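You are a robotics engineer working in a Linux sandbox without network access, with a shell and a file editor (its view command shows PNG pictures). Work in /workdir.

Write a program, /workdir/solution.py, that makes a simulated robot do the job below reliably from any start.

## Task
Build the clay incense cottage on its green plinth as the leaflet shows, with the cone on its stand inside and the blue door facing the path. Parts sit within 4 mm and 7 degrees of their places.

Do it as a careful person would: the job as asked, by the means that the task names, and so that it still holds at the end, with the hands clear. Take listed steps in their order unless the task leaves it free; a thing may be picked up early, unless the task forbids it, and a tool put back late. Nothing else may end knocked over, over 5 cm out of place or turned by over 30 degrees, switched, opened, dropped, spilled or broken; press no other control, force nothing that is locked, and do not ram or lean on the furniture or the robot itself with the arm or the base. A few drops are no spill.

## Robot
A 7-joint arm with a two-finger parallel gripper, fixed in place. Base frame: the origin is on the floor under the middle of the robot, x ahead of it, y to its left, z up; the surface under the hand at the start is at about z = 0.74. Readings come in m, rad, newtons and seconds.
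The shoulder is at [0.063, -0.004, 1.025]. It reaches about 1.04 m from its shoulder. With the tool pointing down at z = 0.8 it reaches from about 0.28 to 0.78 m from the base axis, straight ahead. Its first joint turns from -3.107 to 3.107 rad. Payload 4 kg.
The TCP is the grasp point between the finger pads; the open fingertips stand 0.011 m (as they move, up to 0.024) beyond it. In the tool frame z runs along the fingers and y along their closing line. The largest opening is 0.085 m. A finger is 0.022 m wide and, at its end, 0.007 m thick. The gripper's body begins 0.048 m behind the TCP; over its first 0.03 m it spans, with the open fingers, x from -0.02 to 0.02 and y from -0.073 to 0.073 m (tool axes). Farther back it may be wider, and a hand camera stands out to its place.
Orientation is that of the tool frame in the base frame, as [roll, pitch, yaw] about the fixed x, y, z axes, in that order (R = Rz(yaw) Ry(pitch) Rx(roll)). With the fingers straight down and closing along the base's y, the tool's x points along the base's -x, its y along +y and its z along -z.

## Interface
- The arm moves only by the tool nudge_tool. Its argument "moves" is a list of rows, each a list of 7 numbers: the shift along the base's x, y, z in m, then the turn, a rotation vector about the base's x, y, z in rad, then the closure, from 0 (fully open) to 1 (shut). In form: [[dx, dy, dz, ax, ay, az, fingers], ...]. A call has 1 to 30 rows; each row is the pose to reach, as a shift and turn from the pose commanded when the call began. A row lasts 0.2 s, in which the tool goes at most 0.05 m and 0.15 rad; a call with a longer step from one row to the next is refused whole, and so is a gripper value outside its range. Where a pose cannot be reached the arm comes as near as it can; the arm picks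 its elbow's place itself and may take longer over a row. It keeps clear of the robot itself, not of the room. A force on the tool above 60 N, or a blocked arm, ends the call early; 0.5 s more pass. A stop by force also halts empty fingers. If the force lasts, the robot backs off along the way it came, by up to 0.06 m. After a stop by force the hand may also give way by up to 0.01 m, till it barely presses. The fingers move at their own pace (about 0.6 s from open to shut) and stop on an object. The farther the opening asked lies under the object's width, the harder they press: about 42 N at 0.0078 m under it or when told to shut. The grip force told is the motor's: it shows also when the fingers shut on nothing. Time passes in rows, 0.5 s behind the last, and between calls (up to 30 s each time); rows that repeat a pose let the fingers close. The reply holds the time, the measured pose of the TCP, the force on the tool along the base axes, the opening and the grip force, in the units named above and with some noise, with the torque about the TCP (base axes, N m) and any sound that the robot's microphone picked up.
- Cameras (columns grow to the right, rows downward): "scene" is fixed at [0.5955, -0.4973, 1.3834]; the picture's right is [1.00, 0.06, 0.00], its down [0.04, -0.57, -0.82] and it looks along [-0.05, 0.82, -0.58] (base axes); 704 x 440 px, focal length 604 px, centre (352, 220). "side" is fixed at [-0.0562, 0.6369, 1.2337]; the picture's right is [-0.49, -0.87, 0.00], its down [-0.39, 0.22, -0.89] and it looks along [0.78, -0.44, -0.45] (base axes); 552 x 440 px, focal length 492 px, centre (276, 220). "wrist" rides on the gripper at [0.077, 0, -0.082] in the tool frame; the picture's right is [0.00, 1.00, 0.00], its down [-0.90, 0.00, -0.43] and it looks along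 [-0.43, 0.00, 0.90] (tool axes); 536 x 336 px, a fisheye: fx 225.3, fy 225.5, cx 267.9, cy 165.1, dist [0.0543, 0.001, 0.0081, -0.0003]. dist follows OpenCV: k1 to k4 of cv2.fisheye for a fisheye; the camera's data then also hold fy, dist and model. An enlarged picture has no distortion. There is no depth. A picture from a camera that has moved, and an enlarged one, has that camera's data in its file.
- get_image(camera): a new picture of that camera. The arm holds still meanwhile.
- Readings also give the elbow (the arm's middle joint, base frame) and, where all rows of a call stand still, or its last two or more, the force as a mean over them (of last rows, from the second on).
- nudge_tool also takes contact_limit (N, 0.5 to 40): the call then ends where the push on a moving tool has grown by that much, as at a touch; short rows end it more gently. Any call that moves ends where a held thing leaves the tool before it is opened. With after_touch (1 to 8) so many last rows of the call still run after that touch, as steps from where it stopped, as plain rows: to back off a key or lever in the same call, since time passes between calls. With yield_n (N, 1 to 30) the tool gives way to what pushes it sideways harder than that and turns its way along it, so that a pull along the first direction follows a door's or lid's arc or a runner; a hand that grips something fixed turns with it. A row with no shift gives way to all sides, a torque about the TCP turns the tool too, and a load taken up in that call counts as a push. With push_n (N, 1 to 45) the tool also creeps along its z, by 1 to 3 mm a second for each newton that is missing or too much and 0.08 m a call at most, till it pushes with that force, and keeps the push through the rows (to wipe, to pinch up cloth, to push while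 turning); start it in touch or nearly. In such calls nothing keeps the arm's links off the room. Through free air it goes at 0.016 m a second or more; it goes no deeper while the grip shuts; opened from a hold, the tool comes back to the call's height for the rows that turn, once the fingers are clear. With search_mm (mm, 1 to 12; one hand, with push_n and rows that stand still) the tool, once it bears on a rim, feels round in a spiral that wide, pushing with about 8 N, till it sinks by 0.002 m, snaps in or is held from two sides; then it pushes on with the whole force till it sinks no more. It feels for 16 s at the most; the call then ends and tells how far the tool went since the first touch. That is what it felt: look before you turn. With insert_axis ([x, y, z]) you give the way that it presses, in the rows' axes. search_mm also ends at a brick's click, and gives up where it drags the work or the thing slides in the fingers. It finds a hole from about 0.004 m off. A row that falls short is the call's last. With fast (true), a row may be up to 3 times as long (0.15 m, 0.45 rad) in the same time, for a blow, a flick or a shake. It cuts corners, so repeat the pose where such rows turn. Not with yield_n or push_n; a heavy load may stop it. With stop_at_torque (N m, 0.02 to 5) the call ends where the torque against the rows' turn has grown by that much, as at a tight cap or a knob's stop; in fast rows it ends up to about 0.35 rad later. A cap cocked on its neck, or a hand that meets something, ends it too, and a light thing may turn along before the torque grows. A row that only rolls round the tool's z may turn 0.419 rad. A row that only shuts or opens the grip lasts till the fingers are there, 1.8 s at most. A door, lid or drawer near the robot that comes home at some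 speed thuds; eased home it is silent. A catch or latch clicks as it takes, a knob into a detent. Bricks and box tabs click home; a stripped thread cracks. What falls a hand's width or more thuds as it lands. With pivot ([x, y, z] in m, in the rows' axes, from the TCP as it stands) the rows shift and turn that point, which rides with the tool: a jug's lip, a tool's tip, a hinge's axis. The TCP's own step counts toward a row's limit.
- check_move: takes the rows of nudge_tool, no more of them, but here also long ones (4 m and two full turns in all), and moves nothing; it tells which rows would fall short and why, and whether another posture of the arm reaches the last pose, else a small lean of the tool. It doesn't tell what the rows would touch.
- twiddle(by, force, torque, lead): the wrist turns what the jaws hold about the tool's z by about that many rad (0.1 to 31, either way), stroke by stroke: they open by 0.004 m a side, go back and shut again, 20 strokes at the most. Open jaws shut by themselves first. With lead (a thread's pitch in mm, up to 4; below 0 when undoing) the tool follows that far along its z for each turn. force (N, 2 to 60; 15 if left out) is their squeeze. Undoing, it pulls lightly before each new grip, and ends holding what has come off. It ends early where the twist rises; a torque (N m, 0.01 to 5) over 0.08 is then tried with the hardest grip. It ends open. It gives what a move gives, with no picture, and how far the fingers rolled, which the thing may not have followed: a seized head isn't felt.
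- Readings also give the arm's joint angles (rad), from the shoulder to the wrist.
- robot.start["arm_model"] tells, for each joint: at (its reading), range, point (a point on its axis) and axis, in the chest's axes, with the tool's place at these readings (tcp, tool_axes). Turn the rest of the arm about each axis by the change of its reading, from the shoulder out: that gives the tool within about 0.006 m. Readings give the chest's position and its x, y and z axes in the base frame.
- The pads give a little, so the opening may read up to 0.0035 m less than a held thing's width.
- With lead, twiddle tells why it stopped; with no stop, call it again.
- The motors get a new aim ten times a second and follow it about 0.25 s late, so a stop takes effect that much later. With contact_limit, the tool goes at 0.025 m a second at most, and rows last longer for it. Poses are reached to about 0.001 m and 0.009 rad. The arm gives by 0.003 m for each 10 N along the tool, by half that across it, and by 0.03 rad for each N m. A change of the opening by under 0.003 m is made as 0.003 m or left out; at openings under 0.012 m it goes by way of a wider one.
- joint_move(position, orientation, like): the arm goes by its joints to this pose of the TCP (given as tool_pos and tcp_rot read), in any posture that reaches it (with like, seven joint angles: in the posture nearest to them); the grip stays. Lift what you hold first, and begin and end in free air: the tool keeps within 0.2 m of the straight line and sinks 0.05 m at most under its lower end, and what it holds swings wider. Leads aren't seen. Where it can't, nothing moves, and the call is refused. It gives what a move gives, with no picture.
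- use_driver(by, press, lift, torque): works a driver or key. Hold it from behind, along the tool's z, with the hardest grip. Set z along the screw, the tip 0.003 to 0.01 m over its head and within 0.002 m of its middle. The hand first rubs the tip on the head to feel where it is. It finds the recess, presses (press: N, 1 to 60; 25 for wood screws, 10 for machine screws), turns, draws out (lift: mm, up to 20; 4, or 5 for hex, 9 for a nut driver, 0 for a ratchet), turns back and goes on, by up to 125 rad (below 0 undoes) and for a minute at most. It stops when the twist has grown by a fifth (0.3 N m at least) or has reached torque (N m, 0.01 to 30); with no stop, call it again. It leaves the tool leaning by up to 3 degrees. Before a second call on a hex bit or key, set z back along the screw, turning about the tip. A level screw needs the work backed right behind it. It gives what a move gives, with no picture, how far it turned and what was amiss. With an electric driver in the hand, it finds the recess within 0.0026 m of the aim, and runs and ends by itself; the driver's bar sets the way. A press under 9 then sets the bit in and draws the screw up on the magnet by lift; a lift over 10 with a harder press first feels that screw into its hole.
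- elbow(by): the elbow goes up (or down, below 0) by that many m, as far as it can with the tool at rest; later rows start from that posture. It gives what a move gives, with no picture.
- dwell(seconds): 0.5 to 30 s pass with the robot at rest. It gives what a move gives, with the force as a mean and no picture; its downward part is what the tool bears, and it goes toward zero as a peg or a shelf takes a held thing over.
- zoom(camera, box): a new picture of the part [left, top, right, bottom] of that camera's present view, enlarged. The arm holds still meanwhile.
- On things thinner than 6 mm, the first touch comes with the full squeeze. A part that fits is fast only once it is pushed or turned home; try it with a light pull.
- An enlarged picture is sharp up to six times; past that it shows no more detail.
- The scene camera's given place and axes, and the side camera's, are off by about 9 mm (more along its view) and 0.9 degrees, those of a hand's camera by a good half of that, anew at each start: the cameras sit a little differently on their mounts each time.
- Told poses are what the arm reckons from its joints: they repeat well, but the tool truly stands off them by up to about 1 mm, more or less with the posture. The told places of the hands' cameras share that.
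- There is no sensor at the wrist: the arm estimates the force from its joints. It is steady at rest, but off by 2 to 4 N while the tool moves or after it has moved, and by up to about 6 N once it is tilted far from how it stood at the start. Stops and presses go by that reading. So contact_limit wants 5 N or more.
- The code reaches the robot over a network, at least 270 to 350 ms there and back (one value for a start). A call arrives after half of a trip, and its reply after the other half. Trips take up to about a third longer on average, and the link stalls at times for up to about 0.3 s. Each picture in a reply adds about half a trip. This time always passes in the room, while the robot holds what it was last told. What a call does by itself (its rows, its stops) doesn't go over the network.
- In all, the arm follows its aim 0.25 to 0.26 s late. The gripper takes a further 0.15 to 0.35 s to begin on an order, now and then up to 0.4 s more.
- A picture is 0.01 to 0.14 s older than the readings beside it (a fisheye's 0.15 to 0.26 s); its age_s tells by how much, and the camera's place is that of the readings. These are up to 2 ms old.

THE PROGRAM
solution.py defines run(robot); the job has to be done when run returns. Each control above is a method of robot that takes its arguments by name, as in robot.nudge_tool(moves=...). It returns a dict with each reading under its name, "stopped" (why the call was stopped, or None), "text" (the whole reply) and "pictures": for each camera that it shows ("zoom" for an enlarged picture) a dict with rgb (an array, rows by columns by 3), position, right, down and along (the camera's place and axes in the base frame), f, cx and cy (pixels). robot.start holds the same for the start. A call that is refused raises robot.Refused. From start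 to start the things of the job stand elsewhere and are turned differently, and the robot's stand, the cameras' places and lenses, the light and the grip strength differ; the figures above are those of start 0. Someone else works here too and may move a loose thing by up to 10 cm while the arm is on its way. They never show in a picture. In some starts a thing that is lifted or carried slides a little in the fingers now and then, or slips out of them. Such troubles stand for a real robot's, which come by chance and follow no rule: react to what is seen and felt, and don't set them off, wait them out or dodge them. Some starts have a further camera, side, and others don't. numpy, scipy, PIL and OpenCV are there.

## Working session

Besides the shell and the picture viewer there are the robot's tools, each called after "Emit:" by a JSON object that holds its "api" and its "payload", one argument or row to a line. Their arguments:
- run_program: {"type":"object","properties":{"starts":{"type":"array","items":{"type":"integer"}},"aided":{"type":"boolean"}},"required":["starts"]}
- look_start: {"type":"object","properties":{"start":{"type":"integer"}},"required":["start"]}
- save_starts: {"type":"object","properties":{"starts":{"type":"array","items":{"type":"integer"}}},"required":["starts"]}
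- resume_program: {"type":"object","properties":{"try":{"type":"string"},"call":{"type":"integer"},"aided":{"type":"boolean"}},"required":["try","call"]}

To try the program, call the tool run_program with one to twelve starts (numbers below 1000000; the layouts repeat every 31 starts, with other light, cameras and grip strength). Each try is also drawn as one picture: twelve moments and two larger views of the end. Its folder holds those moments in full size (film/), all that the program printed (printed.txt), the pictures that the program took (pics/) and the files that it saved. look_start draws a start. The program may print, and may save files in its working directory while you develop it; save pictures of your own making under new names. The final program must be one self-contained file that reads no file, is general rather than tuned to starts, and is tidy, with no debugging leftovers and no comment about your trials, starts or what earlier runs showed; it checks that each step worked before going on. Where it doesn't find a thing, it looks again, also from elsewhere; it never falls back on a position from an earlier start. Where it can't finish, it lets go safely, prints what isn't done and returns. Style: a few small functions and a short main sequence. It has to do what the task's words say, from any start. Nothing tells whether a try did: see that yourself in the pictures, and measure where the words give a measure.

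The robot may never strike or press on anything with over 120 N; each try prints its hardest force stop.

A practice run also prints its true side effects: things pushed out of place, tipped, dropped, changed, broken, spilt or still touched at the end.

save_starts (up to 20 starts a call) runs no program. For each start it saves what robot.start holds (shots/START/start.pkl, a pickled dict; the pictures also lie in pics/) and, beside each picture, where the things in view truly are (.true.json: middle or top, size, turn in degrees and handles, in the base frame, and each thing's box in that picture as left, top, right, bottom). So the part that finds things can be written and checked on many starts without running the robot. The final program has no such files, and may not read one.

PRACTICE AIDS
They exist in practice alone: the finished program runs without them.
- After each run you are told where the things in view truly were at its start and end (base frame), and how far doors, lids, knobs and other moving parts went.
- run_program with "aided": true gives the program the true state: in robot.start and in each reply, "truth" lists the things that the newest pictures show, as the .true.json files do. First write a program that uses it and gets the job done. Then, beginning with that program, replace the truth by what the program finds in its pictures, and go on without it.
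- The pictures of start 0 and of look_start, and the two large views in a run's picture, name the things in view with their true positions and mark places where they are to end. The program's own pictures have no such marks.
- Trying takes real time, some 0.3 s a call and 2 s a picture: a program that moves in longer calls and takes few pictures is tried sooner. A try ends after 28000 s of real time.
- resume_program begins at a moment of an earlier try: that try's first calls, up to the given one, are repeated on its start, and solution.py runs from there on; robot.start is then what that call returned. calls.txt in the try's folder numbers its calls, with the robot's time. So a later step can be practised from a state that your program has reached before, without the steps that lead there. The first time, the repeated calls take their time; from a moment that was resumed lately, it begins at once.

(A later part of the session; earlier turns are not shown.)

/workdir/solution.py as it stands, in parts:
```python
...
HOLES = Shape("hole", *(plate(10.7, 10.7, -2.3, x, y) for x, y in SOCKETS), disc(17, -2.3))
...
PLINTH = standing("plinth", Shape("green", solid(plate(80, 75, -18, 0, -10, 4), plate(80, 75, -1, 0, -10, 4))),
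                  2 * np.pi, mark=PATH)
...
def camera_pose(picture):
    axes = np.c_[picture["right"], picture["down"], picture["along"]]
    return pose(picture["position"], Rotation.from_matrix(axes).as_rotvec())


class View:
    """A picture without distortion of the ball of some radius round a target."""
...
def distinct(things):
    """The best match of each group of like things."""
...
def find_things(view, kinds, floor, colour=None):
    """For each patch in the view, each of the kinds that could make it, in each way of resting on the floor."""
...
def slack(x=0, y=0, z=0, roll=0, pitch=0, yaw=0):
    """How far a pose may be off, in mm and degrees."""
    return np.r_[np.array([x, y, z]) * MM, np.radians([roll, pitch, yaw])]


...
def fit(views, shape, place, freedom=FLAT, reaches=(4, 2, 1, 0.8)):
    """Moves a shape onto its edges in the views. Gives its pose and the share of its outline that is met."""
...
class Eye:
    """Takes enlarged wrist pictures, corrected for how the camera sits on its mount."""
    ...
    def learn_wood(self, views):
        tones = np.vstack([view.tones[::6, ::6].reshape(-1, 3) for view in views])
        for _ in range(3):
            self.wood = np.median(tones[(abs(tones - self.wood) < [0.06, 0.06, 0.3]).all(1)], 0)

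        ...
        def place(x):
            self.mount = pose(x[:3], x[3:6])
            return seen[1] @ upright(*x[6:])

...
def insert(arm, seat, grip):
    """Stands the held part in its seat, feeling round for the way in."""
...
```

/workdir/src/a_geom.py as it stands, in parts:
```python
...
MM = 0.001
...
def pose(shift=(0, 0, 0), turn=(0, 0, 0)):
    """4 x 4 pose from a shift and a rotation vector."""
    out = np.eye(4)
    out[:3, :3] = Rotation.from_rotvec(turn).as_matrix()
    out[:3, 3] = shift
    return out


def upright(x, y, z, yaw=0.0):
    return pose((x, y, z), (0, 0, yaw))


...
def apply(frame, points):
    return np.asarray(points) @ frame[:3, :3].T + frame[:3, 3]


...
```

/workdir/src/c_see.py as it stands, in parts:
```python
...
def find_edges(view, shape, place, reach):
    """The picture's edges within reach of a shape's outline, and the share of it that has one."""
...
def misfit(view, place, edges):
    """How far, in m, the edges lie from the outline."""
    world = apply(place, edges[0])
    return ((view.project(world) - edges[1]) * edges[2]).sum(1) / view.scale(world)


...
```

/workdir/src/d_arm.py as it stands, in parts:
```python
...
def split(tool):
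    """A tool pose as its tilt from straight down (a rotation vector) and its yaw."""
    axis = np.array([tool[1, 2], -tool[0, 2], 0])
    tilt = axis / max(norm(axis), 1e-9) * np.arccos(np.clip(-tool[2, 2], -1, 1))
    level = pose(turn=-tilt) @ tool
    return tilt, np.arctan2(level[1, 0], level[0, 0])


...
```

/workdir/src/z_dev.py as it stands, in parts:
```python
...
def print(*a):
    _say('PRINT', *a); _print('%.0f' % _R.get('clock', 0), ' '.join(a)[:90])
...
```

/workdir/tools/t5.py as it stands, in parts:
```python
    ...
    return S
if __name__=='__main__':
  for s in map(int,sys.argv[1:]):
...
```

View /workdir/tmp/door.png

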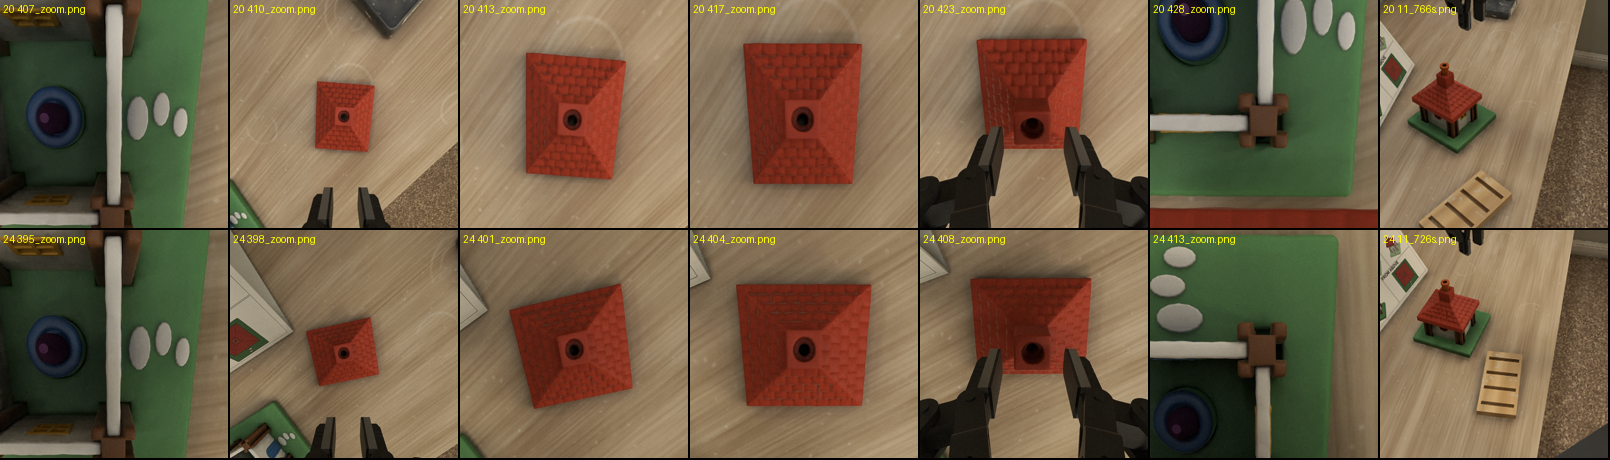

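Emit:
{"api": "run_program", "payload": {
  "starts": [1013,2047,3119,4242,5557,6871,70001,81234,92345,203040,515151,987654],
  "aided": false
}}

```text
start 1013: the program ran to its end; ended at 800 s after 445 calls; force stops 0; side effects: none; picture: runs/024_start1013/film.png
truly, at the start (base frame, m): cottage plinth middle [0.612, 0.371, 0.75], turned -132.0 degrees; grooved post middle [0.559, 0.16, 0.78], turned 100.0 degrees; grooved post middle [0.57, 0.236, 0.78], turned 53.0 degrees; grooved post middle [0.643, 0.137, 0.78], turned -79.0 degrees; grooved post middle [0.726, 0.12, 0.78], turned -87.0 degrees; square window wall middle [0.312, 0.404, 0.778], turned 48.0 degrees; door wall middle [0.343, 0.375, 0.778], turned 48.0 degrees; square window wall middle [0.375, 0.347, 0.778], turned 48.0 degrees; round window wall middle [0.406, 0.319, 0.778], turned 48.0 degrees; incense stand middle [0.388, 0.609, 0.752], turned 62.0 degrees; incense cone middle [0.278, 0.596, 0.755], turned -77.0 degrees; cottage roof middle [0.827, 0.227, 0.779], turned 81.0 degrees; cottage chimney middle [0.649, 0.513, 0.755], turned -9.0 degrees; slotted drying block middle [0.359, 0.361, 0.749], turned -42.0 degrees
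truly, at the end (base frame, m): cottage plinth middle [0.612, 0.371, 0.75], turned -132.0 degrees; grooved post middle [0.623, 0.418, 0.786], turned 138.0 degrees; grooved post middle [0.673, 0.373, 0.786], turned 48.0 degrees; grooved post middle [0.566, 0.356, 0.786], turned -42.0 degrees; grooved post middle [0.617, 0.31, 0.786], turned -41.0 degrees; square window wall middle [0.647, 0.395, 0.791], turned -42.0 degrees; door wall middle [0.595, 0.387, 0.791], turned 48.0 degrees; square window wall middle [0.591, 0.332, 0.791], turned -42.0 degrees; round window wall middle [0.645, 0.342, 0.791], turned 48.0 degrees; incense stand middle [0.62, 0.365, 0.758], turned 36.0 degrees; incense cone middle [0.62, 0.365, 0.78], turned -119.0 degrees; cottage roof middle [0.62, 0.364, 0.857], turned 48.0 degrees; cottage chimney middle [0.62, 0.365, 0.903], turned -3.0 degrees; slotted drying block middle [0.359, 0.361, 0.749], turned -42.0 degrees
The cottage is built.

start 2047: the program ran to its end; ended at 335 s after 174 calls; force stops 0; side effects: none; picture: runs/024_start2047/film.png
truly, at the start (base frame, m): cottage plinth middle [0.671, 0.245, 0.75], turned -82.0 degrees; grooved post middle [0.594, 0.111, 0.78], turned 36.0 degrees; grooved post middle [0.467, 0.275, 0.78], turned 117.0 degrees; grooved post middle [0.593, 0.476, 0.78], turned -168.0 degrees; grooved post middle [0.625, 0.008, 0.78], turned 14.0 degrees; square window wall middle [0.323, 0.465, 0.778], turned 47.0 degrees; door wall middle [0.354, 0.436, 0.778], turned 47.0 degrees; square window wall middle [0.384, 0.407, 0.778], turned 47.0 degrees; round window wall middle [0.415, 0.379, 0.778], turned 47.0 degrees; incense stand middle [0.342, 0.311, 0.752], turned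 160.0 degrees; incense cone middle [0.488, 0.329, 0.755], turned 136.0 degrees; cottage roof middle [0.784, 0.057, 0.779], turned -40.0 degrees; cottage chimney middle [0.532, 0.307, 0.755], turned 109.0 degrees; slotted drying block middle [0.369, 0.422, 0.749], turned -43.0 degrees
truly, at the end (base frame, m): cottage plinth middle [0.671, 0.245, 0.75], turned -82.0 degrees; grooved post middle [0.594, 0.111, 0.78], turned 36.0 degrees; grooved post middle [0.467, 0.275, 0.78], turned 117.0 degrees; grooved post middle [0.593, 0.476, 0.78], turned -168.0 degrees; grooved post middle [0.625, 0.008, 0.78], turned 14.0 degrees; square window wall middle [0.323, 0.465, 0.778], turned 47.0 degrees; door wall middle [0.354, 0.436, 0.778], turned 47.0 degrees; square window wall middle [0.384, 0.407, 0.778], turned 47.0 degrees; round window wall middle [0.415, 0.379, 0.778], turned 47.0 degrees; incense stand middle [0.342, 0.311, 0.752], turned 160.0 degrees; incense cone middle [0.488, 0.329, 0.755], turned 136.0 degrees; cottage roof middle [0.784, 0.057, 0.779], turned -40.0 degrees; cottage chimney middle [0.532, 0.307, 0.755], turned 109.0 degrees; cottage leaflet middle [0.825, 0.497, 0.873], turned -50.0 degrees
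looking over the table: the looks at the plinth do not agree
looking over the table: the looks at the plinth do not agree
looking over the table: the looks at the plinth do not agree
Stopped, as looking over the table failed 3 times. Not built in: stand, cone, post, post, post, post, round window wall, square window wall, square window wall, door wall, roof, chimney

start 3119: the program ran to its end; ended at 1067 s after 605 calls; force stops 0; side effects: none; picture: runs/024_start3119/film.png
truly, at the start (base frame, m): cottage plinth middle [0.586, 0.2, 0.75], turned -16.0 degrees; grooved post middle [0.381, 0.165, 0.78], turned 14.0 degrees; grooved post middle [0.711, 0.316, 0.78], turned 175.0 degrees; grooved post middle [0.624, 0.003, 0.78], turned 166.0 degrees; grooved post middle [0.77, 0.166, 0.78], turned -44.0 degrees; square window wall middle [0.337, 0.395, 0.778], turned 63.0 degrees; door wall middle [0.374, 0.376, 0.778], turned 63.0 degrees; square window wall middle [0.412, 0.357, 0.778], turned 63.0 degrees; round window wall middle [0.449, 0.338, 0.778], turned 63.0 degrees; incense stand middle [0.487, 0.084, 0.752], turned -58.0 degrees; incense cone middle [0.309, 0.491, 0.755], turned -158.0 degrees; cottage roof middle [0.74, 0.047, 0.779], turned -125.0 degrees; cottage chimney middle [0.574, 0.481, 0.755], turned -70.0 degrees
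truly, at the end (base frame, m): cottage plinth middle [0.586, 0.2, 0.75], turned -16.0 degrees; grooved post middle [0.62, 0.165, 0.786], turned -16.0 degrees; grooved post middle [0.539, 0.189, 0.786], turned 164.0 degrees; grooved post middle [0.558, 0.254, 0.786], turned 164.0 degrees; grooved post middle [0.639, 0.231, 0.786], turned -106.0 degrees; square window wall middle [0.548, 0.223, 0.791], turned 74.0 degrees; door wall middle [0.579, 0.177, 0.791], turned -16.0 degrees; square window wall middle [0.629, 0.197, 0.791], turned 74.0 degrees; round window wall middle [0.597, 0.242, 0.791], turned -16.0 degrees; incense stand middle [0.588, 0.21, 0.758], turned -1.0 degrees; incense cone middle [0.589, 0.21, 0.78], turned 169.0 degrees; cottage roof middle [0.589, 0.21, 0.857], turned 163.0 degrees; cottage chimney middle [0.589, 0.211, 0.903], turned -40.0 degrees; slotted drying block middle [0.393, 0.366, 0.749], turned -27.0 degrees
stand: it has been moved
roof: it has slid in the fingers
roof: it has slid in the fingers
roof: it has slid in the fingers
The cottage is built.

start 4242: the program ran to its end; ended at 870 s after 481 calls; force stops 0; side effects: none; picture: runs/024_start4242/film.png
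truly, at the start (base frame, m): cottage plinth middle [0.614, 0.272, 0.75], turned -35.0 degrees; grooved post middle [0.855, 0.225, 0.78], turned -139.0 degrees; grooved post middle [0.673, 0.386, 0.78], turned 112.0 degrees; grooved post middle [0.549, 0.165, 0.78], turned 47.0 degrees; grooved post middle [0.701, 0.023, 0.78], turned -28.0 degrees; square window wall middle [0.335, 0.408, 0.778], turned 49.0 degrees; door wall middle [0.367, 0.381, 0.778], turned 49.0 degrees; square window wall middle [0.398, 0.354, 0.778], turned 49.0 degrees; round window wall middle [0.43, 0.326, 0.778], turned 49.0 degrees; incense stand middle [0.472, 0.168, 0.752], turned -24.0 degrees; incense cone middle [0.648, 0.412, 0.755], turned 136.0 degrees; cottage roof middle [0.845, 0.022, 0.779], turned -111.0 degrees; cottage chimney middle [0.526, 0.402, 0.755], turned 123.0 degrees; slotted drying block middle [0.382, 0.367, 0.749], turned -41.0 degrees; hand crank middle [0.229, 0.623, 0.751], turned 45.0 degrees; spacer block middle [0.12, 0.658, 0.758], turned -45.0 degrees
truly, at the end (base frame, m): cottage plinth middle [0.614, 0.272, 0.75], turned -35.0 degrees; grooved post middle [0.566, 0.276, 0.786], turned -125.0 degrees; grooved post middle [0.635, 0.228, 0.786], turned 145.0 degrees; grooved post middle [0.674, 0.283, 0.786], turned 55.0 degrees; grooved post middle [0.606, 0.331, 0.786], turned 55.0 degrees; square window wall middle [0.587, 0.303, 0.791], turned 55.0 degrees; door wall middle [0.601, 0.252, 0.791], turned 145.0 degrees; square window wall middle [0.655, 0.255, 0.791], turned 55.0 degrees; round window wall middle [0.641, 0.307, 0.791], turned -35.0 degrees; incense stand middle [0.621, 0.28, 0.758], turned -15.0 degrees; incense cone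 middle [0.622, 0.279, 0.78], turned 24.0 degrees; cottage roof middle [0.62, 0.278, 0.857], turned -35.0 degrees; cottage chimney middle [0.621, 0.278, 0.903], turned 118.0 degrees; slotted drying block middle [0.383, 0.367, 0.749], turned -40.0 degrees; cottage leaflet middle [0.865, 0.445, 0.873], turned -40.0 degrees
post: it has slid in the fingers
roof: it slipped out of the fingers
The cottage is built.

start 5557: the program ran to its end; ended at 853 s after 471 calls; force stops 0; side effects: none; picture: runs/024_start5557/film.png
truly, at the start (base frame, m): cottage plinth middle [0.583, 0.396, 0.75], turned -47.0 degrees; grooved post middle [0.576, 0.087, 0.78], turned 18.0 degrees; grooved post middle [0.665, 0.195, 0.78], turned -113.0 degrees; grooved post middle [0.699, 0.134, 0.78], turned 60.0 degrees; grooved post middle [0.652, 0.3, 0.78], turned -151.0 degrees; square window wall middle [0.352, 0.418, 0.778], turned 47.0 degrees; door wall middle [0.382, 0.389, 0.778], turned 47.0 degrees; square window wall middle [0.413, 0.36, 0.778], turned 47.0 degrees; round window wall middle [0.443, 0.331, 0.778], turned 47.0 degrees; incense stand middle [0.347, 0.583, 0.752], turned -50.0 degrees; incense cone middle [0.292, 0.331, 0.755], turned -56.0 degrees; cottage roof middle [0.85, 0.138, 0.779], turned 151.0 degrees; cottage chimney middle [0.561, 0.239, 0.755], turned 161.0 degrees; slotted drying block middle [0.397, 0.375, 0.749], turned -43.0 degrees
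truly, at the end (base frame, m): cottage plinth middle [0.583, 0.396, 0.75], turned -47.0 degrees; grooved post middle [0.594, 0.349, 0.786], turned 43.0 degrees; grooved post middle [0.587, 0.457, 0.786], turned -47.0 degrees; grooved post middle [0.644, 0.395, 0.786], turned 132.0 degrees; grooved post middle [0.537, 0.411, 0.786], turned -136.0 degrees; square window wall middle [0.562, 0.435, 0.791], turned 42.0 degrees; door wall middle [0.566, 0.38, 0.791], turned 132.0 degrees; square window wall middle [0.619, 0.372, 0.791], turned 43.0 degrees; round window wall middle [0.615, 0.427, 0.791], turned -48.0 degrees; incense stand middle [0.591, 0.404, 0.758], turned -74.0 degrees; incense cone middle [0.591, 0.404, 0.78], turned -50.0 degrees; cottage roof middle [0.591, 0.404, 0.857], turned 133.0 degrees; cottage chimney middle [0.59, 0.404, 0.903], turned -172.0 degrees; slotted drying block middle [0.397, 0.375, 0.749], turned -44.0 degrees; cottage leaflet middle [0.86, 0.487, 0.873], turned -47.0 degrees
The cottage is built.

start 6871: the program ran to its end; ended at 774 s after 439 calls; force stops 0; side effects: none; picture: runs/024_start6871/film.png
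truly, at the start (base frame, m): cottage plinth middle [0.581, 0.255, 0.75], turned 24.0 degrees; grooved post middle [0.54, 0.089, 0.78], turned 102.0 degrees; grooved post middle [0.641, 0.04, 0.78], turned -125.0 degrees; grooved post middle [0.458, 0.134, 0.78], turned 168.0 degrees; grooved post middle [0.707, 0.113, 0.78], turned 104.0 degrees; square window wall middle [0.314, 0.396, 0.778], turned 18.0 degrees; door wall middle [0.327, 0.356, 0.778], turned 18.0 degrees; square window wall middle [0.34, 0.316, 0.778], turned 18.0 degrees; round window wall middle [0.353, 0.276, 0.778], turned 18.0 degrees; incense stand middle [0.637, 0.11, 0.752], turned 155.0 degrees; incense cone middle [0.456, 0.383, 0.755], turned -156.0 degrees; cottage roof middle [0.801, -0.027, 0.779], turned -6.0 degrees; cottage chimney middle [0.416, 0.173, 0.755], turned -154.0 degrees
truly, at the end (base frame, m): cottage plinth middle [0.581, 0.255, 0.75], turned 24.0 degrees; grooved post middle [0.601, 0.313, 0.786], turned 114.0 degrees; grooved post middle [0.629, 0.251, 0.786], turned -66.0 degrees; grooved post middle [0.552, 0.216, 0.786], turned -156.0 degrees; grooved post middle [0.525, 0.279, 0.786], turned 114.0 degrees; square window wall middle [0.538, 0.248, 0.791], turned 114.0 degrees; door wall middle [0.59, 0.234, 0.791], turned 24.0 degrees; square window wall middle [0.614, 0.283, 0.791], turned 114.0 degrees; round window wall middle [0.563, 0.296, 0.791], turned 24.0 degrees; incense stand middle [0.576, 0.265, 0.758], turned 117.0 degrees; incense cone middle [0.575, 0.265, 0.78], turned -175.0 degrees; cottage roof middle [0.577, 0.266, 0.857], turned 24.0 degrees; cottage chimney middle [0.577, 0.267, 0.903], turned -130.0 degrees; slotted drying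 block middle [0.333, 0.336, 0.749], turned -72.0 degrees; cottage leaflet middle [0.737, 0.465, 0.873], turned -39.0 degrees
The cottage is built.

start 70001: the program ran to its end; ended at 770 s after 446 calls; force stops 0; side effects: none; picture: runs/024_start70001/film.png
truly, at the start (base frame, m): cottage plinth middle [0.571, 0.365, 0.75], turned -177.0 degrees; grooved post middle [0.821, 0.168, 0.78], turned 58.0 degrees; grooved post middle [0.647, 0.075, 0.78], turned -116.0 degrees; grooved post middle [0.74, 0.073, 0.78], turned -80.0 degrees; grooved post middle [0.482, 0.156, 0.78], turned 63.0 degrees; square window wall middle [0.255, 0.468, 0.778], turned 29.0 degrees; door wall middle [0.275, 0.432, 0.778], turned 29.0 degrees; square window wall middle [0.295, 0.395, 0.778], turned 29.0 degrees; round window wall middle [0.315, 0.358, 0.778], turned 29.0 degrees; incense stand middle [0.512, 0.681, 0.752], turned 170.0 degrees; incense cone middle [0.451, 0.237, 0.755], turned 67.0 degrees; cottage roof middle [0.71, 0.245, 0.779], turned 43.0 degrees; cottage chimney middle [0.478, 0.538, 0.755], turned -57.0 degrees
truly, at the end (base frame, m): cottage plinth middle [0.571, 0.365, 0.75], turned -177.0 degrees; grooved post middle [0.615, 0.323, 0.786], turned 93.0 degrees; grooved post middle [0.527, 0.386, 0.786], turned -87.0 degrees; grooved post middle [0.611, 0.391, 0.786], turned -87.0 degrees; grooved post middle [0.531, 0.318, 0.786], turned 3.0 degrees; square window wall middle [0.613, 0.357, 0.791], turned 93.0 degrees; door wall middle [0.569, 0.388, 0.791], turned 3.0 degrees; square window wall middle [0.528, 0.351, 0.791], turned 93.0 degrees; round window wall middle [0.572, 0.32, 0.791], turned 3.0 degrees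; incense stand middle [0.572, 0.355, 0.758], turned 145.0 degrees; incense cone middle [0.572, 0.355, 0.78], turned 76.0 degrees; cottage roof middle [0.571, 0.354, 0.857], turned 3.0 degrees; cottage chimney middle [0.571, 0.353, 0.903], turned -30.0 degrees; slotted drying block middle [0.285, 0.413, 0.749], turned -61.0 degrees; cottage leaflet middle [0.801, 0.512, 0.873], turned -35.0 degrees
The cottage is built.

start 81234: the program ran to its end; ended at 920 s after 519 calls; force stops 0; side effects: none; picture: runs/024_start81234/film.png
truly, at the start (base frame, m): cottage plinth middle [0.642, 0.21, 0.75], turned 106.0 degrees; grooved post middle [0.51, 0.034, 0.78], turned 64.0 degrees; grooved post middle [0.626, 0.012, 0.78], turned 61.0 degrees; grooved post middle [0.68, 0.045, 0.78], turned -67.0 degrees; grooved post middle [0.701, -0.015, 0.78], turned -72.0 degrees; square window wall middle [0.303, 0.323, 0.778], turned 63.0 degrees; door wall middle [0.34, 0.304, 0.778], turned 63.0 degrees; square window wall middle [0.378, 0.285, 0.778], turned 63.0 degrees; round window wall middle [0.415, 0.266, 0.778], turned 63.0 degrees; incense stand middle [0.542, 0.394, 0.752], turned 99.0 degrees; incense cone middle [0.376, 0.463, 0.755], turned -172.0 degrees; cottage roof middle [0.878, 0.066, 0.779], turned -166.0 degrees; cottage chimney middle [0.504, 0.352, 0.755], turned 167.0 degrees; slotted drying block middle [0.359, 0.295, 0.749], turned -27.0 degrees
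truly, at the end (base frame, m): cottage plinth middle [0.642, 0.21, 0.75], turned 106.0 degrees; grooved post middle [0.588, 0.238, 0.786], turned 105.0 degrees; grooved post middle [0.677, 0.175, 0.786], turned 16.0 degrees; grooved post middle [0.611, 0.157, 0.786], turned 15.0 degrees; grooved post middle [0.654, 0.257, 0.786], turned -74.0 degrees; square window wall middle [0.622, 0.247, 0.791], turned 16.0 degrees; door wall middle [0.665, 0.215, 0.791], turned -74.0 degrees; square window wall middle [0.644, 0.165, 0.791], turned 16.0 degrees; round window wall middle [0.6, 0.197, 0.791], turned 106.0 degrees; incense stand middle [0.633, 0.207, 0.758], turned 62.0 degrees; incense cone middle [0.633, 0.206, 0.78], turned -159.0 degrees; cottage roof middle [0.632, 0.207, 0.857], turned -74.0 degrees; cottage chimney middle [0.632, 0.206, 0.903], turned 137.0 degrees; slotted drying block middle [0.359, 0.295, 0.749], turned -27.0 degrees
cone: it slipped out of the fingers
cone: it had to be set down in a handier way first
The cottage is built.

start 92345: the program ran to its end; ended at 816 s after 463 calls; force stops 0; side effects: none; picture: runs/024_start92345/film.png
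truly, at the start (base frame, m): cottage plinth middle [0.523, 0.257, 0.75], turned 139.0 degrees; grooved post middle [0.303, 0.208, 0.78], turned -119.0 degrees; grooved post middle [0.591, 0.088, 0.78], turned 48.0 degrees; grooved post middle [0.445, 0.17, 0.78], turned -31.0 degrees; grooved post middle [0.476, 0.126, 0.78], turned -107.0 degrees; square window wall middle [0.36, 0.455, 0.778], turned 34.0 degrees; door wall middle [0.383, 0.42, 0.778], turned 34.0 degrees; square window wall middle [0.407, 0.386, 0.778], turned 34.0 degrees; round window wall middle [0.431, 0.351, 0.778], turned 34.0 degrees; incense stand middle [0.451, 0.04, 0.752], turned 140.0 degrees; incense cone middle [0.398, 0.223, 0.755], turned 180.0 degrees; cottage roof middle [0.697, 0.133, 0.779], turned -12.0 degrees; cottage chimney middle [0.652, 0.289, 0.755], turned 167.0 degrees; slotted drying block middle [0.395, 0.403, 0.749], turned -56.0 degrees
truly, at the end (base frame, m): cottage plinth middle [0.523, 0.257, 0.75], turned 139.0 degrees; grooved post middle [0.507, 0.303, 0.786], turned -130.0 degrees; grooved post middle [0.571, 0.248, 0.786], turned 49.0 degrees; grooved post middle [0.463, 0.25, 0.786], turned -41.0 degrees; grooved post middle [0.527, 0.195, 0.786], turned -41.0 degrees; square window wall middle [0.549, 0.221, 0.791], turned 49.0 degrees; door wall middle [0.539, 0.276, 0.791], turned -40.0 degrees; square window wall middle [0.485, 0.276, 0.791], turned 50.0 degrees; round window wall middle [0.495, 0.222, 0.791], turned 139.0 degrees; incense stand middle [0.518, 0.249, 0.758], turned -173.0 degrees; incense cone middle [0.519, 0.249, 0.78], turned 140.0 degrees; cottage roof middle [0.518, 0.249, 0.857], turned -41.0 degrees; cottage chimney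 middle [0.519, 0.249, 0.903], turned 107.0 degrees; slotted drying block middle [0.395, 0.403, 0.749], turned -56.0 degrees; cottage leaflet middle [0.729, 0.431, 0.873], turned -49.0 degrees
The cottage is built.

start 203040: the program ran to its end; ended at 846 s after 496 calls; force stops 0; side effects: none; picture: runs/024_start203040/film.png
truly, at the start (base frame, m): cottage plinth middle [0.612, 0.371, 0.75], turned -132.0 degrees; grooved post middle [0.559, 0.16, 0.78], turned 100.0 degrees; grooved post middle [0.57, 0.236, 0.78], turned 53.0 degrees; grooved post middle [0.643, 0.137, 0.78], turned -79.0 degrees; grooved post middle [0.726, 0.12, 0.78], turned -87.0 degrees; square window wall middle [0.312, 0.404, 0.778], turned 48.0 degrees; door wall middle [0.343, 0.375, 0.778], turned 48.0 degrees; square window wall middle [0.375, 0.347, 0.778], turned 48.0 degrees; round window wall middle [0.406, 0.319, 0.778], turned 48.0 degrees; incense stand middle [0.388, 0.609, 0.752], turned 62.0 degrees; incense cone middle [0.278, 0.596, 0.755], turned -77.0 degrees; cottage roof middle [0.827, 0.227, 0.779], turned 81.0 degrees; cottage chimney middle [0.649, 0.513, 0.755], turned -9.0 degrees; slotted drying block middle [0.359, 0.361, 0.749], turned -42.0 degrees; spacer block middle [0.085, 0.764, 0.758], turned -45.0 degrees; hand crank middle [0.194, 0.729, 0.751], turned 45.0 degrees
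truly, at the end (base frame, m): cottage plinth middle [0.612, 0.371, 0.75], turned -132.0 degrees; grooved post middle [0.623, 0.419, 0.786], turned 138.0 degrees; grooved post middle [0.673, 0.374, 0.786], turned 48.0 degrees; grooved post middle [0.566, 0.357, 0.786], turned -42.0 degrees; grooved post middle [0.617, 0.311, 0.786], turned -42.0 degrees; square window wall middle [0.592, 0.334, 0.791], turned -42.0 degrees; door wall middle [0.594, 0.388, 0.791], turned 48.0 degrees; square window wall middle [0.649, 0.396, 0.791], turned -42.0 degrees; round window wall middle [0.645, 0.343, 0.791], turned 48.0 degrees; incense stand middle [0.62, 0.366, 0.758], turned 51.0 degrees; incense cone middle [0.619, 0.367, 0.78], turned -111.0 degrees; cottage roof middle [0.62, 0.366, 0.857], turned 48.0 degrees; cottage chimney middle [0.62, 0.367, 0.903], turned -4.0 degrees; slotted drying block middle [0.359, 0.361, 0.749], turned -42.0 degrees
roof: it has slid in the fingers
The cottage is built.

start 515151: the program ran to its end; ended at 836 s after 477 calls; force stops 0; side effects: none; picture: runs/024_start515151/film.png
truly, at the start (base frame, m): cottage plinth middle [0.588, 0.215, 0.75], turned 37.0 degrees; grooved post middle [0.748, -0.025, 0.78], turned -84.0 degrees; grooved post middle [0.628, 0.092, 0.78], turned -150.0 degrees; grooved post middle [0.506, 0.049, 0.78], turned 66.0 degrees; grooved post middle [0.509, -0.031, 0.78], turned 65.0 degrees; square window wall middle [0.324, 0.243, 0.778], turned 50.0 degrees; door wall middle [0.357, 0.216, 0.778], turned 50.0 degrees; square window wall middle [0.389, 0.189, 0.778], turned 50.0 degrees; round window wall middle [0.421, 0.162, 0.778], turned 50.0 degrees; incense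 stand middle [0.476, 0.392, 0.752], turned 106.0 degrees; incense cone middle [0.323, 0.448, 0.755], turned 21.0 degrees; cottage roof middle [0.805, 0.069, 0.779], turned -73.0 degrees; cottage chimney middle [0.364, 0.463, 0.755], turned 10.0 degrees; slotted drying block middle [0.373, 0.202, 0.749], turned -40.0 degrees
truly, at the end (base frame, m): cottage plinth middle [0.588, 0.215, 0.75], turned 37.0 degrees; grooved post middle [0.595, 0.275, 0.786], turned -53.0 degrees; grooved post middle [0.636, 0.221, 0.786], turned -142.0 degrees; grooved post middle [0.528, 0.224, 0.786], turned 127.0 degrees; grooved post middle [0.569, 0.17, 0.786], turned 127.0 degrees; square window wall middle [0.549, 0.197, 0.791], turned -53.0 degrees; door wall middle [0.603, 0.195, 0.791], turned 37.0 degrees; square window wall middle [0.615, 0.247, 0.791], turned -52.0 degrees; round window wall middle [0.561, 0.248, 0.791], turned 37.0 degrees; incense stand middle [0.582, 0.222, 0.758], turned 67.0 degrees; incense cone middle [0.583, 0.222, 0.78], turned 18.0 degrees; cottage roof middle [0.582, 0.222, 0.857], turned -143.0 degrees; cottage chimney middle [0.582, 0.221, 0.903], turned -16.0 degrees; slotted drying block middle [0.373, 0.202, 0.749], turned -40.0 degrees; cottage leaflet middle [0.792, 0.394, 0.873], turned -54.0 degrees
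The cottage is built.

start 987654: the program ran to its end; ended at 778 s after 438 calls; force stops 0; side effects: none; picture: runs/024_start987654/film.png
truly, at the start (base frame, m): cottage plinth middle [0.613, 0.239, 0.75], turned -52.0 degrees; grooved post middle [0.456, 0.13, 0.78], turned 165.0 degrees; grooved post middle [0.773, 0.024, 0.78], turned -150.0 degrees; grooved post middle [0.759, 0.327, 0.78], turned -22.0 degrees; grooved post middle [0.722, 0.016, 0.78], turned 111.0 degrees; square window wall middle [0.378, 0.399, 0.778], turned 47.0 degrees; door wall middle [0.409, 0.37, 0.778], turned 47.0 degrees; square window wall middle [0.439, 0.342, 0.778], turned 47.0 degrees; round window wall middle [0.47, 0.313, 0.778], turned 47.0 degrees; incense stand middle [0.579, 0.507, 0.752], turned -157.0 degrees; incense cone middle [0.413, 0.544, 0.755], turned 99.0 degrees; cottage roof middle [0.827, 0.122, 0.779], turned 50.0 degrees; cottage chimney middle [0.453, 0.22, 0.755], turned 2.0 degrees
truly, at the end (base frame, m): cottage plinth middle [0.613, 0.239, 0.75], turned -52.0 degrees; grooved post middle [0.62, 0.191, 0.786], turned -142.0 degrees; grooved post middle [0.568, 0.257, 0.786], turned -142.0 degrees; grooved post middle [0.622, 0.299, 0.786], turned -51.0 degrees; grooved post middle [0.674, 0.233, 0.786], turned 128.0 degrees; square window wall middle [0.595, 0.278, 0.791], turned 38.0 degrees; door wall middle [0.593, 0.225, 0.791], turned 128.0 degrees; square window wall middle [0.647, 0.211, 0.791], turned 38.0 degrees; round window wall middle [0.648, 0.265, 0.791], turned -52.0 degrees; incense stand middle [0.621, 0.245, 0.758], turned 158.0 degrees; incense cone middle [0.621, 0.245, 0.78], turned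 51.0 degrees; cottage roof middle [0.62, 0.244, 0.857], turned 128.0 degrees; cottage chimney middle [0.62, 0.244, 0.903], turned -1.0 degrees; slotted drying block middle [0.424, 0.356, 0.749], turned -43.0 degrees
cone: it has been moved
The cottage is built.
```

```bash
cd /workdir; ls runs/024_start2047/pics | head -50 | tr '\n' ' '; cat runs/024_start2047/pics/$(ls runs/024_start2047/pics | grep zoom.json | sed -n 15p); python - <<'E'
from PIL import Image, ImageDraw
import glob
fs=sorted(glob.glob('/workdir/runs/024_start2047/pics/*zoom*.png')); print(len(fs))
sel=fs[14:19]+fs[33:38]
o=Image.new('RGB',(5*320,2*320))
for i,f in enumerate(sel):
    im=Image.open(f).convert('RGB'); im.thumbnail((318,318)); o.paste(im,((i%5)*320,(i//5)*320)); ImageDraw.Draw(o).text(((i%5)*320+3,(i//5)*320+3),f.split('/')[-1],fill='yellow')
o.save('/workdir/tmp/m.png')
E
cat src/z_dev.py | head -60; ls tools
```

```text
000_scene.json 000_scene.png 000_side.json 000_side.png 000_wrist.json 000_wrist.png 004_zoom.json 004_zoom.png 007_zoom.json 007_zoom.png 011_zoom.json 011_zoom.png 015_zoom.json 015_zoom.png 018_zoom.json 018_zoom.png 022_zoom.json 022_zoom.png 026_zoom.json 026_zoom.png 029_zoom.json 029_zoom.png 033_zoom.json 033_zoom.png 037_zoom.json 037_zoom.png 040_zoom.json 040_zoom.png 044_zoom.json 044_zoom.png 048_zoom.json 048_zoom.png 051_zoom.json 051_zoom.png 055_zoom.json 055_zoom.png 059_zoom.json 059_zoom.png 062_zoom.json 062_zoom.png 066_zoom.json 066_zoom.png 070_zoom.json 070_zoom.png 074_zoom.json 074_zoom.png 080_zoom.json 080_zoom.png 083_zoom.json 083_zoom.png {"position": [0.6691, 0.2336, 0.9684], "right": [-0.9434, -0.3318, 0.0033], "down": [-0.3181, 0.907, 0.2761], "along": [-0.0946, 0.2594, -0.9611], "f": 417.9, "cx": 266.7, "cy": 413.7, "age_s": 0.242}57


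# ==== dev wrapper
import pickle, time, traceback, builtins
np.set_printoptions(precision=3, suppress=True, linewidth=200)
_LOG, _TXT, _R = [], [], {}
def _say(*a):
    _TXT.append('%6.1f ' % _R.get('clock', 0) + ' '.join(str(x) for x in a))
_print = builtins.print
def print(*a):
    _say('PRINT', *a); _print('%.0f' % _R.get('clock', 0), ' '.join(a)[:90])
def _truth(kind, point):
    c = [t for t in _R.get('truth') or [] if kind.name in t['name']]
    return min(c, key=lambda t: norm(np.array(t['centre']) - point), default=None)
def _desc(t):
    if t is None: return 'None'
    tr = _truth(t.kind, t.middle)
    return '%s %s y%.0f %sq%.2f' % (t.kind.name, t.middle, np.degrees(np.arctan2(t.place[1, 0], t.place[0, 0])), '' if t.place[2, 2] > .999 else 'TILT%.0f ' % np.degrees(np.arccos(t.place[2, 2])), t.match) + (
        ' err %s y%s t%s' % (((t.middle - tr['centre']) * 1000).round(0), tr.get('yaw'), tr.get('tilt')) if tr else '')
def _wrap(name, after):
    f = globals()[name]
    def g(*a, **k):
        r = f(*a, **k); after(r, *a, **k); return r
    globals()[name] = g
_shoot = Eye.shoot
def _shoot2(self, target, radius):
    v = _shoot(self, target, radius); fr = traceback.extract_stack()
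    tag = '/'.join(f.name for f in fr[-6:-1] if f.name not in ('look', 'look_at', 'g', '<lambda>', 'persist', '<listcomp>', 'run', 'build_in'))
    _LOG.append(dict(tag=tag, jpg=cv2.imencode('.png' if _PNG else '.jpg', _R['rgb'], [] if _PNG else [1, 97])[1], told=v.told, f=v.f, centre=v.centre, target=target, radius=radius, mount=self.mount, wood=self.wood,
                     tool=self.arm.now, truth=_R.get('truth'), clock=_R['clock'], call=_R['n'], held=self.arm.held and (self.arm.held.kind.name, self.arm.held.place), fits=[]))
    v.n = len(_LOG) - 1
    return v
_PNG = False
Eye.shoot = _shoot2
_fit = fit
def fit(views, shape, place, *a, **k):
    r = _fit(views, shape, place, *a, **k)
    for view in views: _LOG[view.n]['fits'].append(dict(colour=shape.colour, pieces=shape.pieces, start=place, end=r[0], share=r[1]))
    return r
_wrap('seen_all_round', lambda r, eye, view, *a: _say('   #%d all round' % view.n, _desc(r)))
_wrap('measured', lambda r, view, thing, *a, **k: _say('   #%d' % view.n, _LOG[view.n]['tag'], _desc(r) if r else 'FAILED %s q%.2f' % (thing.kind.name, _LOG[view.n]['fits'][-1]['share']), 'd', ((r.middle - thing.middle) * 1000).round(1) if r else ''))
_wrap('inspect', lambda r, eye, guess, kind: _say(' inspect', _desc(guess), '->', bool(r)))
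_wrap('plan_grip', lambda r, arm, part, *a, **k: (k and part.match == 1) or _say(' plan', r and 'tilt %.2f twists %.1f %.1f width %.0f seat %s up %.1f' % (np.arccos(min(1, -(part.place @ r.tool)[2, 2])), arm.twist(part.place @ r.tool), arm.twist(r.seat @ r.tool), r.grip.width * 1000, r.seat[:3, 3], r.seat[2, 2])))
def _ts(r, eye, bench, attempt):
    _say('stock: table %.4f' % bench.table, 'mount', eye.mount[:3, 3], 'wood', eye.wood, 'leaflet', bench.leaflet.place[:2, 3], '%.2f' % bench.leaflet.match)
    T = _R['truth']; _R['truth'] = _R['start']
    for t in bench.loose: _say('     ', _desc(t))
    _R['truth'] = T
_wrap('take_stock', _ts)
_lower = lower
def lower(arm, place, rim):
    h = _lower(arm, place, rim); _R['np'][-1] += 1
    _say('   peck', ((arm.now @ arm.held.place - place)[:3, 3] * 1000).round(1), 'rim %.0f open %.1f' % (rim * 1000, arm.opening * 1000), _R['force'], 'call', _R['n']); return h
_build = build_in
def build_in(eye, arm, bench, target, guides, attempt):
    _R.setdefault('np', []).append(0)
    _say('==', target.kind.name, 'call', _R['n']); return _build(eye, arm, bench, target, guides, attempt)
_DROPS = 2
_travel, _follow = Arm.travel, Arm.follow
def _travel2(self, goal):
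base.py
cal0.py
col.py
col2.py
ed.py
inhand.py
load.py
mont.py
moved.py
pecks.sh
rect.py
rect2.py
score23.py
show.py
slides.py
t1.py
t10.py
t11.py
t12.py
t2.py
t3.py
t4.py
t5.py
t6.py
t7.py
t8.py
t9.py
v1.py
```

View /workdir/tmp/m.png

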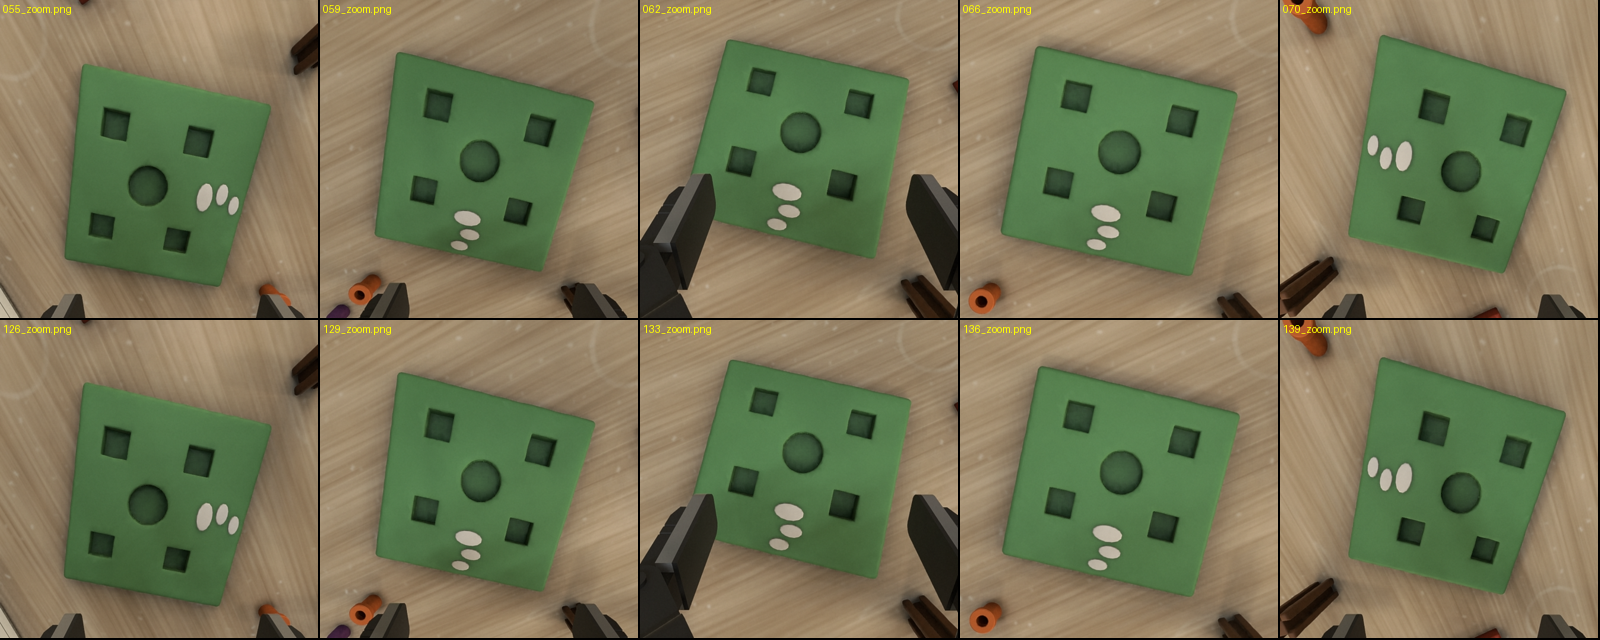

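```bash
cd /workdir && cat > tools/cal1.py <<'E'
import sys,glob,json,types,importlib
sys.path.insert(0,'/workdir')
import numpy as np
from PIL import Image
import solution as S
from solution import *
np.set_printoptions(precision=3,suppress=True,linewidth=200)
def pic(f):
    d=json.load(open(f.replace('.png','.json'))); d['rgb']=np.array(Image.open(f).convert('RGB')); return d
def mk():
    e=S.Eye.__new__(S.Eye); e.mount=np.eye(4); e.wood=np.array([0.16,-0.25,4.9]); return e
def centre(p,z=0.75):
    C=camera_pose(p); h,w=p['rgb'].shape[:2]
    ray=C[:3,:3]@np.r_[(w/2-p['cx'])/p['f'],(h/2-p['cy'])/p['f'],1]; return C[:3,3]+ray*(z-C[2,3])/ray[2]
def load(folder,first=0):
    fs=sorted(glob.glob(folder+'/pics/*zoom*.png')); e=mk()
    ps=[pic(f) for f in fs[first:first+19]]
    e.learn_wood([View(p,e,centre(p),0.25) for p in ps[:14]])
    t=centre(ps[15])
    return e,[View(p,e,t,0.12) for p in ps[14:19]]
if __name__=='__main__':
    e,views=load(sys.argv[1]); print('wood',e.wood)
    guessed=[distinct(find_things(v,[PLINTH],0.74)) for v in views]
    for v,g in zip(views,guessed):
        p,q=fit([v],HOLES,g[0].place,slack(20,20,20,yaw=20),(8,5,3,1.5))
        print('guess',g[0].place[:3,3],'%.1f m%.2f'%(np.degrees(np.arctan2(g[0].place[1,0],g[0].place[0,0])),g[0].match),'-> fit',p[:3,3],'%.1f share %.2f'%(np.degrees(np.arctan2(p[1,0],p[0,0])),q))
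E
python tools/cal1.py runs/024_start2047; python tools/cal1.py runs/024_start1013
```

```text
wood [ 0.142 -0.226  4.929]
guess [0.677 0.246 0.758] -80.8 m1.08 -> fit [0.673 0.246 0.754] -81.6 share 0.99
guess [0.68  0.236 0.758] -88.2 m0.96 -> fit [0.68  0.237 0.753] -81.7 share 0.99
guess [0.684 0.235 0.758] -88.2 m1.00 -> fit [0.683 0.236 0.752] -81.9 share 0.99
guess [0.679 0.236 0.758] -80.8 m1.12 -> fit [0.68  0.237 0.752] -81.8 share 0.99
guess [0.685 0.247 0.758] -80.8 m1.05 -> fit [0.686 0.245 0.752] -81.5 share 0.99
wood [ 0.183 -0.273  4.887]
guess [0.623 0.368 0.758] -124.9 m0.98 -> fit [0.623 0.366 0.755] -131.9 share 0.99
guess [0.614 0.368 0.758] -132.2 m1.04 -> fit [0.617 0.367 0.756] -131.9 share 0.99
guess [0.618 0.37  0.758] -132.2 m1.10 -> fit [0.618 0.368 0.756] -132.0 share 0.97
guess [0.617 0.368 0.758] -132.2 m1.14 -> fit [0.617 0.367 0.755] -132.0 share 0.99
guess [0.616 0.364 0.758] -132.2 m1.07 -> fit [0.617 0.361 0.755] -131.9 share 0.99
```

```bash
cd /workdir && cat > tools/cal2.py <<'E'
import sys; sys.path.insert(0,'/workdir/tools')
from cal1 import *
def joint(self,views,verbose=True):
    guessed=[distinct(find_things(v,[PLINTH],0.74)) for v in views]
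    seen=[fit([v],HOLES,g[0].place,slack(20,20,20,yaw=20),(8,5,3,1.5))[0] for v,g in zip(views,guessed)]
    def place(x):
        self.mount = pose(x[:3], x[3:6]); return seen[1] @ upright(*x[6:])
    def errors(x, found, reach):
        frame = place(x)
        return np.concatenate([misfit(view, frame, edges) / (0.2 * reach * MM) for view, edges in zip(views, found)] + [x[:6] / 0.01])
    x, frames = np.zeros(10), seen
    for reach in (1.5, 1.5, 1, 0.8):
        found = [find_edges(view, HOLES, frame, reach * MM) for view, frame in zip(views, frames)]
        r = least_squares(errors, x, args=(found, reach), loss="soft_l1", x_scale=MM); x=r.x
        frames = [place(x)] * len(views)
        if verbose: print(reach,r.status,r.nfev,'x',x*1000,'rms',[round(float(np.sqrt(np.mean(misfit(v,frames[0],f)**2))*1000),2) for v,f in zip(views,found)])
    sh=np.array([find_edges(view, HOLES, frames[0], 0.7 * MM)[3] for view in views])
    print('shares',sh,'plinth',apply(frames[0],PLINTH.shape.middle),'mount',x[:6]*1000)
    for v in views:
        p,q=fit([v],HOLES,frames[0],slack(20,20,20,yaw=20),(3,1.5))
        if verbose: print('   own fit off by',(p-frames[0])[:3,3]*1000,'%.2f'%q)
if __name__=='__main__':
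    e,views=load(sys.argv[1],int(sys.argv[2]) if len(sys.argv)>2 else 0); joint(e,views)
E
python tools/cal2.py runs/024_start2047; python tools/cal2.py runs/024_start2047 19;  python tools/cal2.py runs/024_start1013; grep -n "zoom" runs/024_start2047/calls.txt | sed -n 15,19p | cut -c1-200
```

```text
1.5 2 15 x [ -6.296   0.433  -5.495   7.314  -7.852  36.322  -7.355   1.138   5.341 -37.701] rms [0.51, 1.1, 0.25, 0.24, 0.4]
1.5 2 4 x [ -6.247   0.426  -5.452   7.264  -8.142  36.8    -7.367   1.125   5.321 -38.085] rms [0.51, 1.02, 0.24, 0.22, 0.37]
1 2 5 x [ -5.946   0.493  -5.346   7.587  -9.625  38.996  -7.452   1.139   5.243 -40.206] rms [0.41, 0.92, 0.24, 0.23, 0.29]
0.8 2 5 x [ -5.57    0.518  -5.139   7.875 -11.42   41.383  -7.568   1.184   5.079 -42.802] rms [0.35, 0.48, 0.24, 0.22, 0.27]
shares [0.993 0.439 0.993 0.994 0.987] plinth [0.67  0.244 0.748] mount [ -5.57    0.518  -5.139   7.875 -11.42   41.383]
   own fit off by [-0.043  0.109  1.193] 0.99
   own fit off by [ 0.331 -1.958  0.085] 0.99
   own fit off by [ 0.038  0.032 -0.624] 0.99
   own fit off by [ 0.006  0.015 -0.554] 0.99
   own fit off by [-0.036 -0.003 -0.279] 0.99
1.5 2 14 x [ -6.248   0.31   -5.317   7.102  -8.138  33.389  -7.556   1.142   5.483 -34.785] rms [0.52, 1.08, 0.25, 0.23, 0.4]
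1.5 2 4 x [ -6.157   0.32   -5.279   7.183  -8.509  33.84   -7.57    1.151   5.501 -34.903] rms [0.49, 0.96, 0.25, 0.23, 0.37]
1 2 5 x [ -5.937   0.386  -5.151   7.538  -9.728  36.202  -7.657   1.165   5.449 -37.425] rms [0.42, 0.9, 0.24, 0.23, 0.3]
0.8 2 5 x [ -5.558   0.429  -4.987   7.89  -11.512  38.55   -7.766   1.211   5.268 -39.964] rms [0.36, 0.45, 0.25, 0.23, 0.26]
shares [0.987 0.442 0.993 0.994 0.994] plinth [0.67  0.243 0.748] mount [ -5.558   0.429  -4.987   7.89  -11.512  38.55 ]
   own fit off by [-0.016  0.081  1.438] 0.99
   own fit off by [ 0.263 -1.933 -0.195] 0.99
   own fit off by [ 0.036  0.009 -0.479] 0.99
   own fit off by [ 0.002 -0.007 -0.472] 0.99
   own fit off by [-0.027  0.053 -0.335] 0.99
1.5 2 11 x [ 3.688  1.696 -3.231  5.303  1.987  2.808  0.787  4.129  3.344 -2.713] rms [0.28, 0.28, 0.31, 0.21, 0.24]
1.5 3 5 x [ 3.733  1.709 -3.273  5.294  1.825  2.748  0.803  4.137  3.374 -2.634] rms [0.28, 0.28, 0.31, 0.2, 0.24]
1 4 4 x [ 3.727  1.743 -3.272  5.424  1.829  2.754  0.804  4.136  3.415 -2.592] rms [0.27, 0.27, 0.29, 0.2, 0.23]
0.8 2 4 x [ 3.737  1.714 -3.273  5.336  1.839  2.859  0.792  4.145  3.388 -2.692] rms [0.27, 0.27, 0.27, 0.2, 0.24]
shares [0.988 0.987 0.981 0.994 0.993] plinth [0.612 0.37  0.749] mount [ 3.737  1.714 -3.273  5.336  1.839  2.859]
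   own fit off by [-0.009  0.036 -0.096] 0.99
   own fit off by [ 0.059 -0.023  0.255] 0.99
   own fit off by [-0.013  0.011  0.001] 0.98
   own fit off by [ 0.005  0.015 -0.163] 0.99
   own fit off by [-0.028  0.011  0.044] 0.99
45:45 87.5 s zoom
48:48 93.9 s zoom
51:51 97.8 s zoom
54:54 101.6 s zoom
57:57 108.0 s zoom
```

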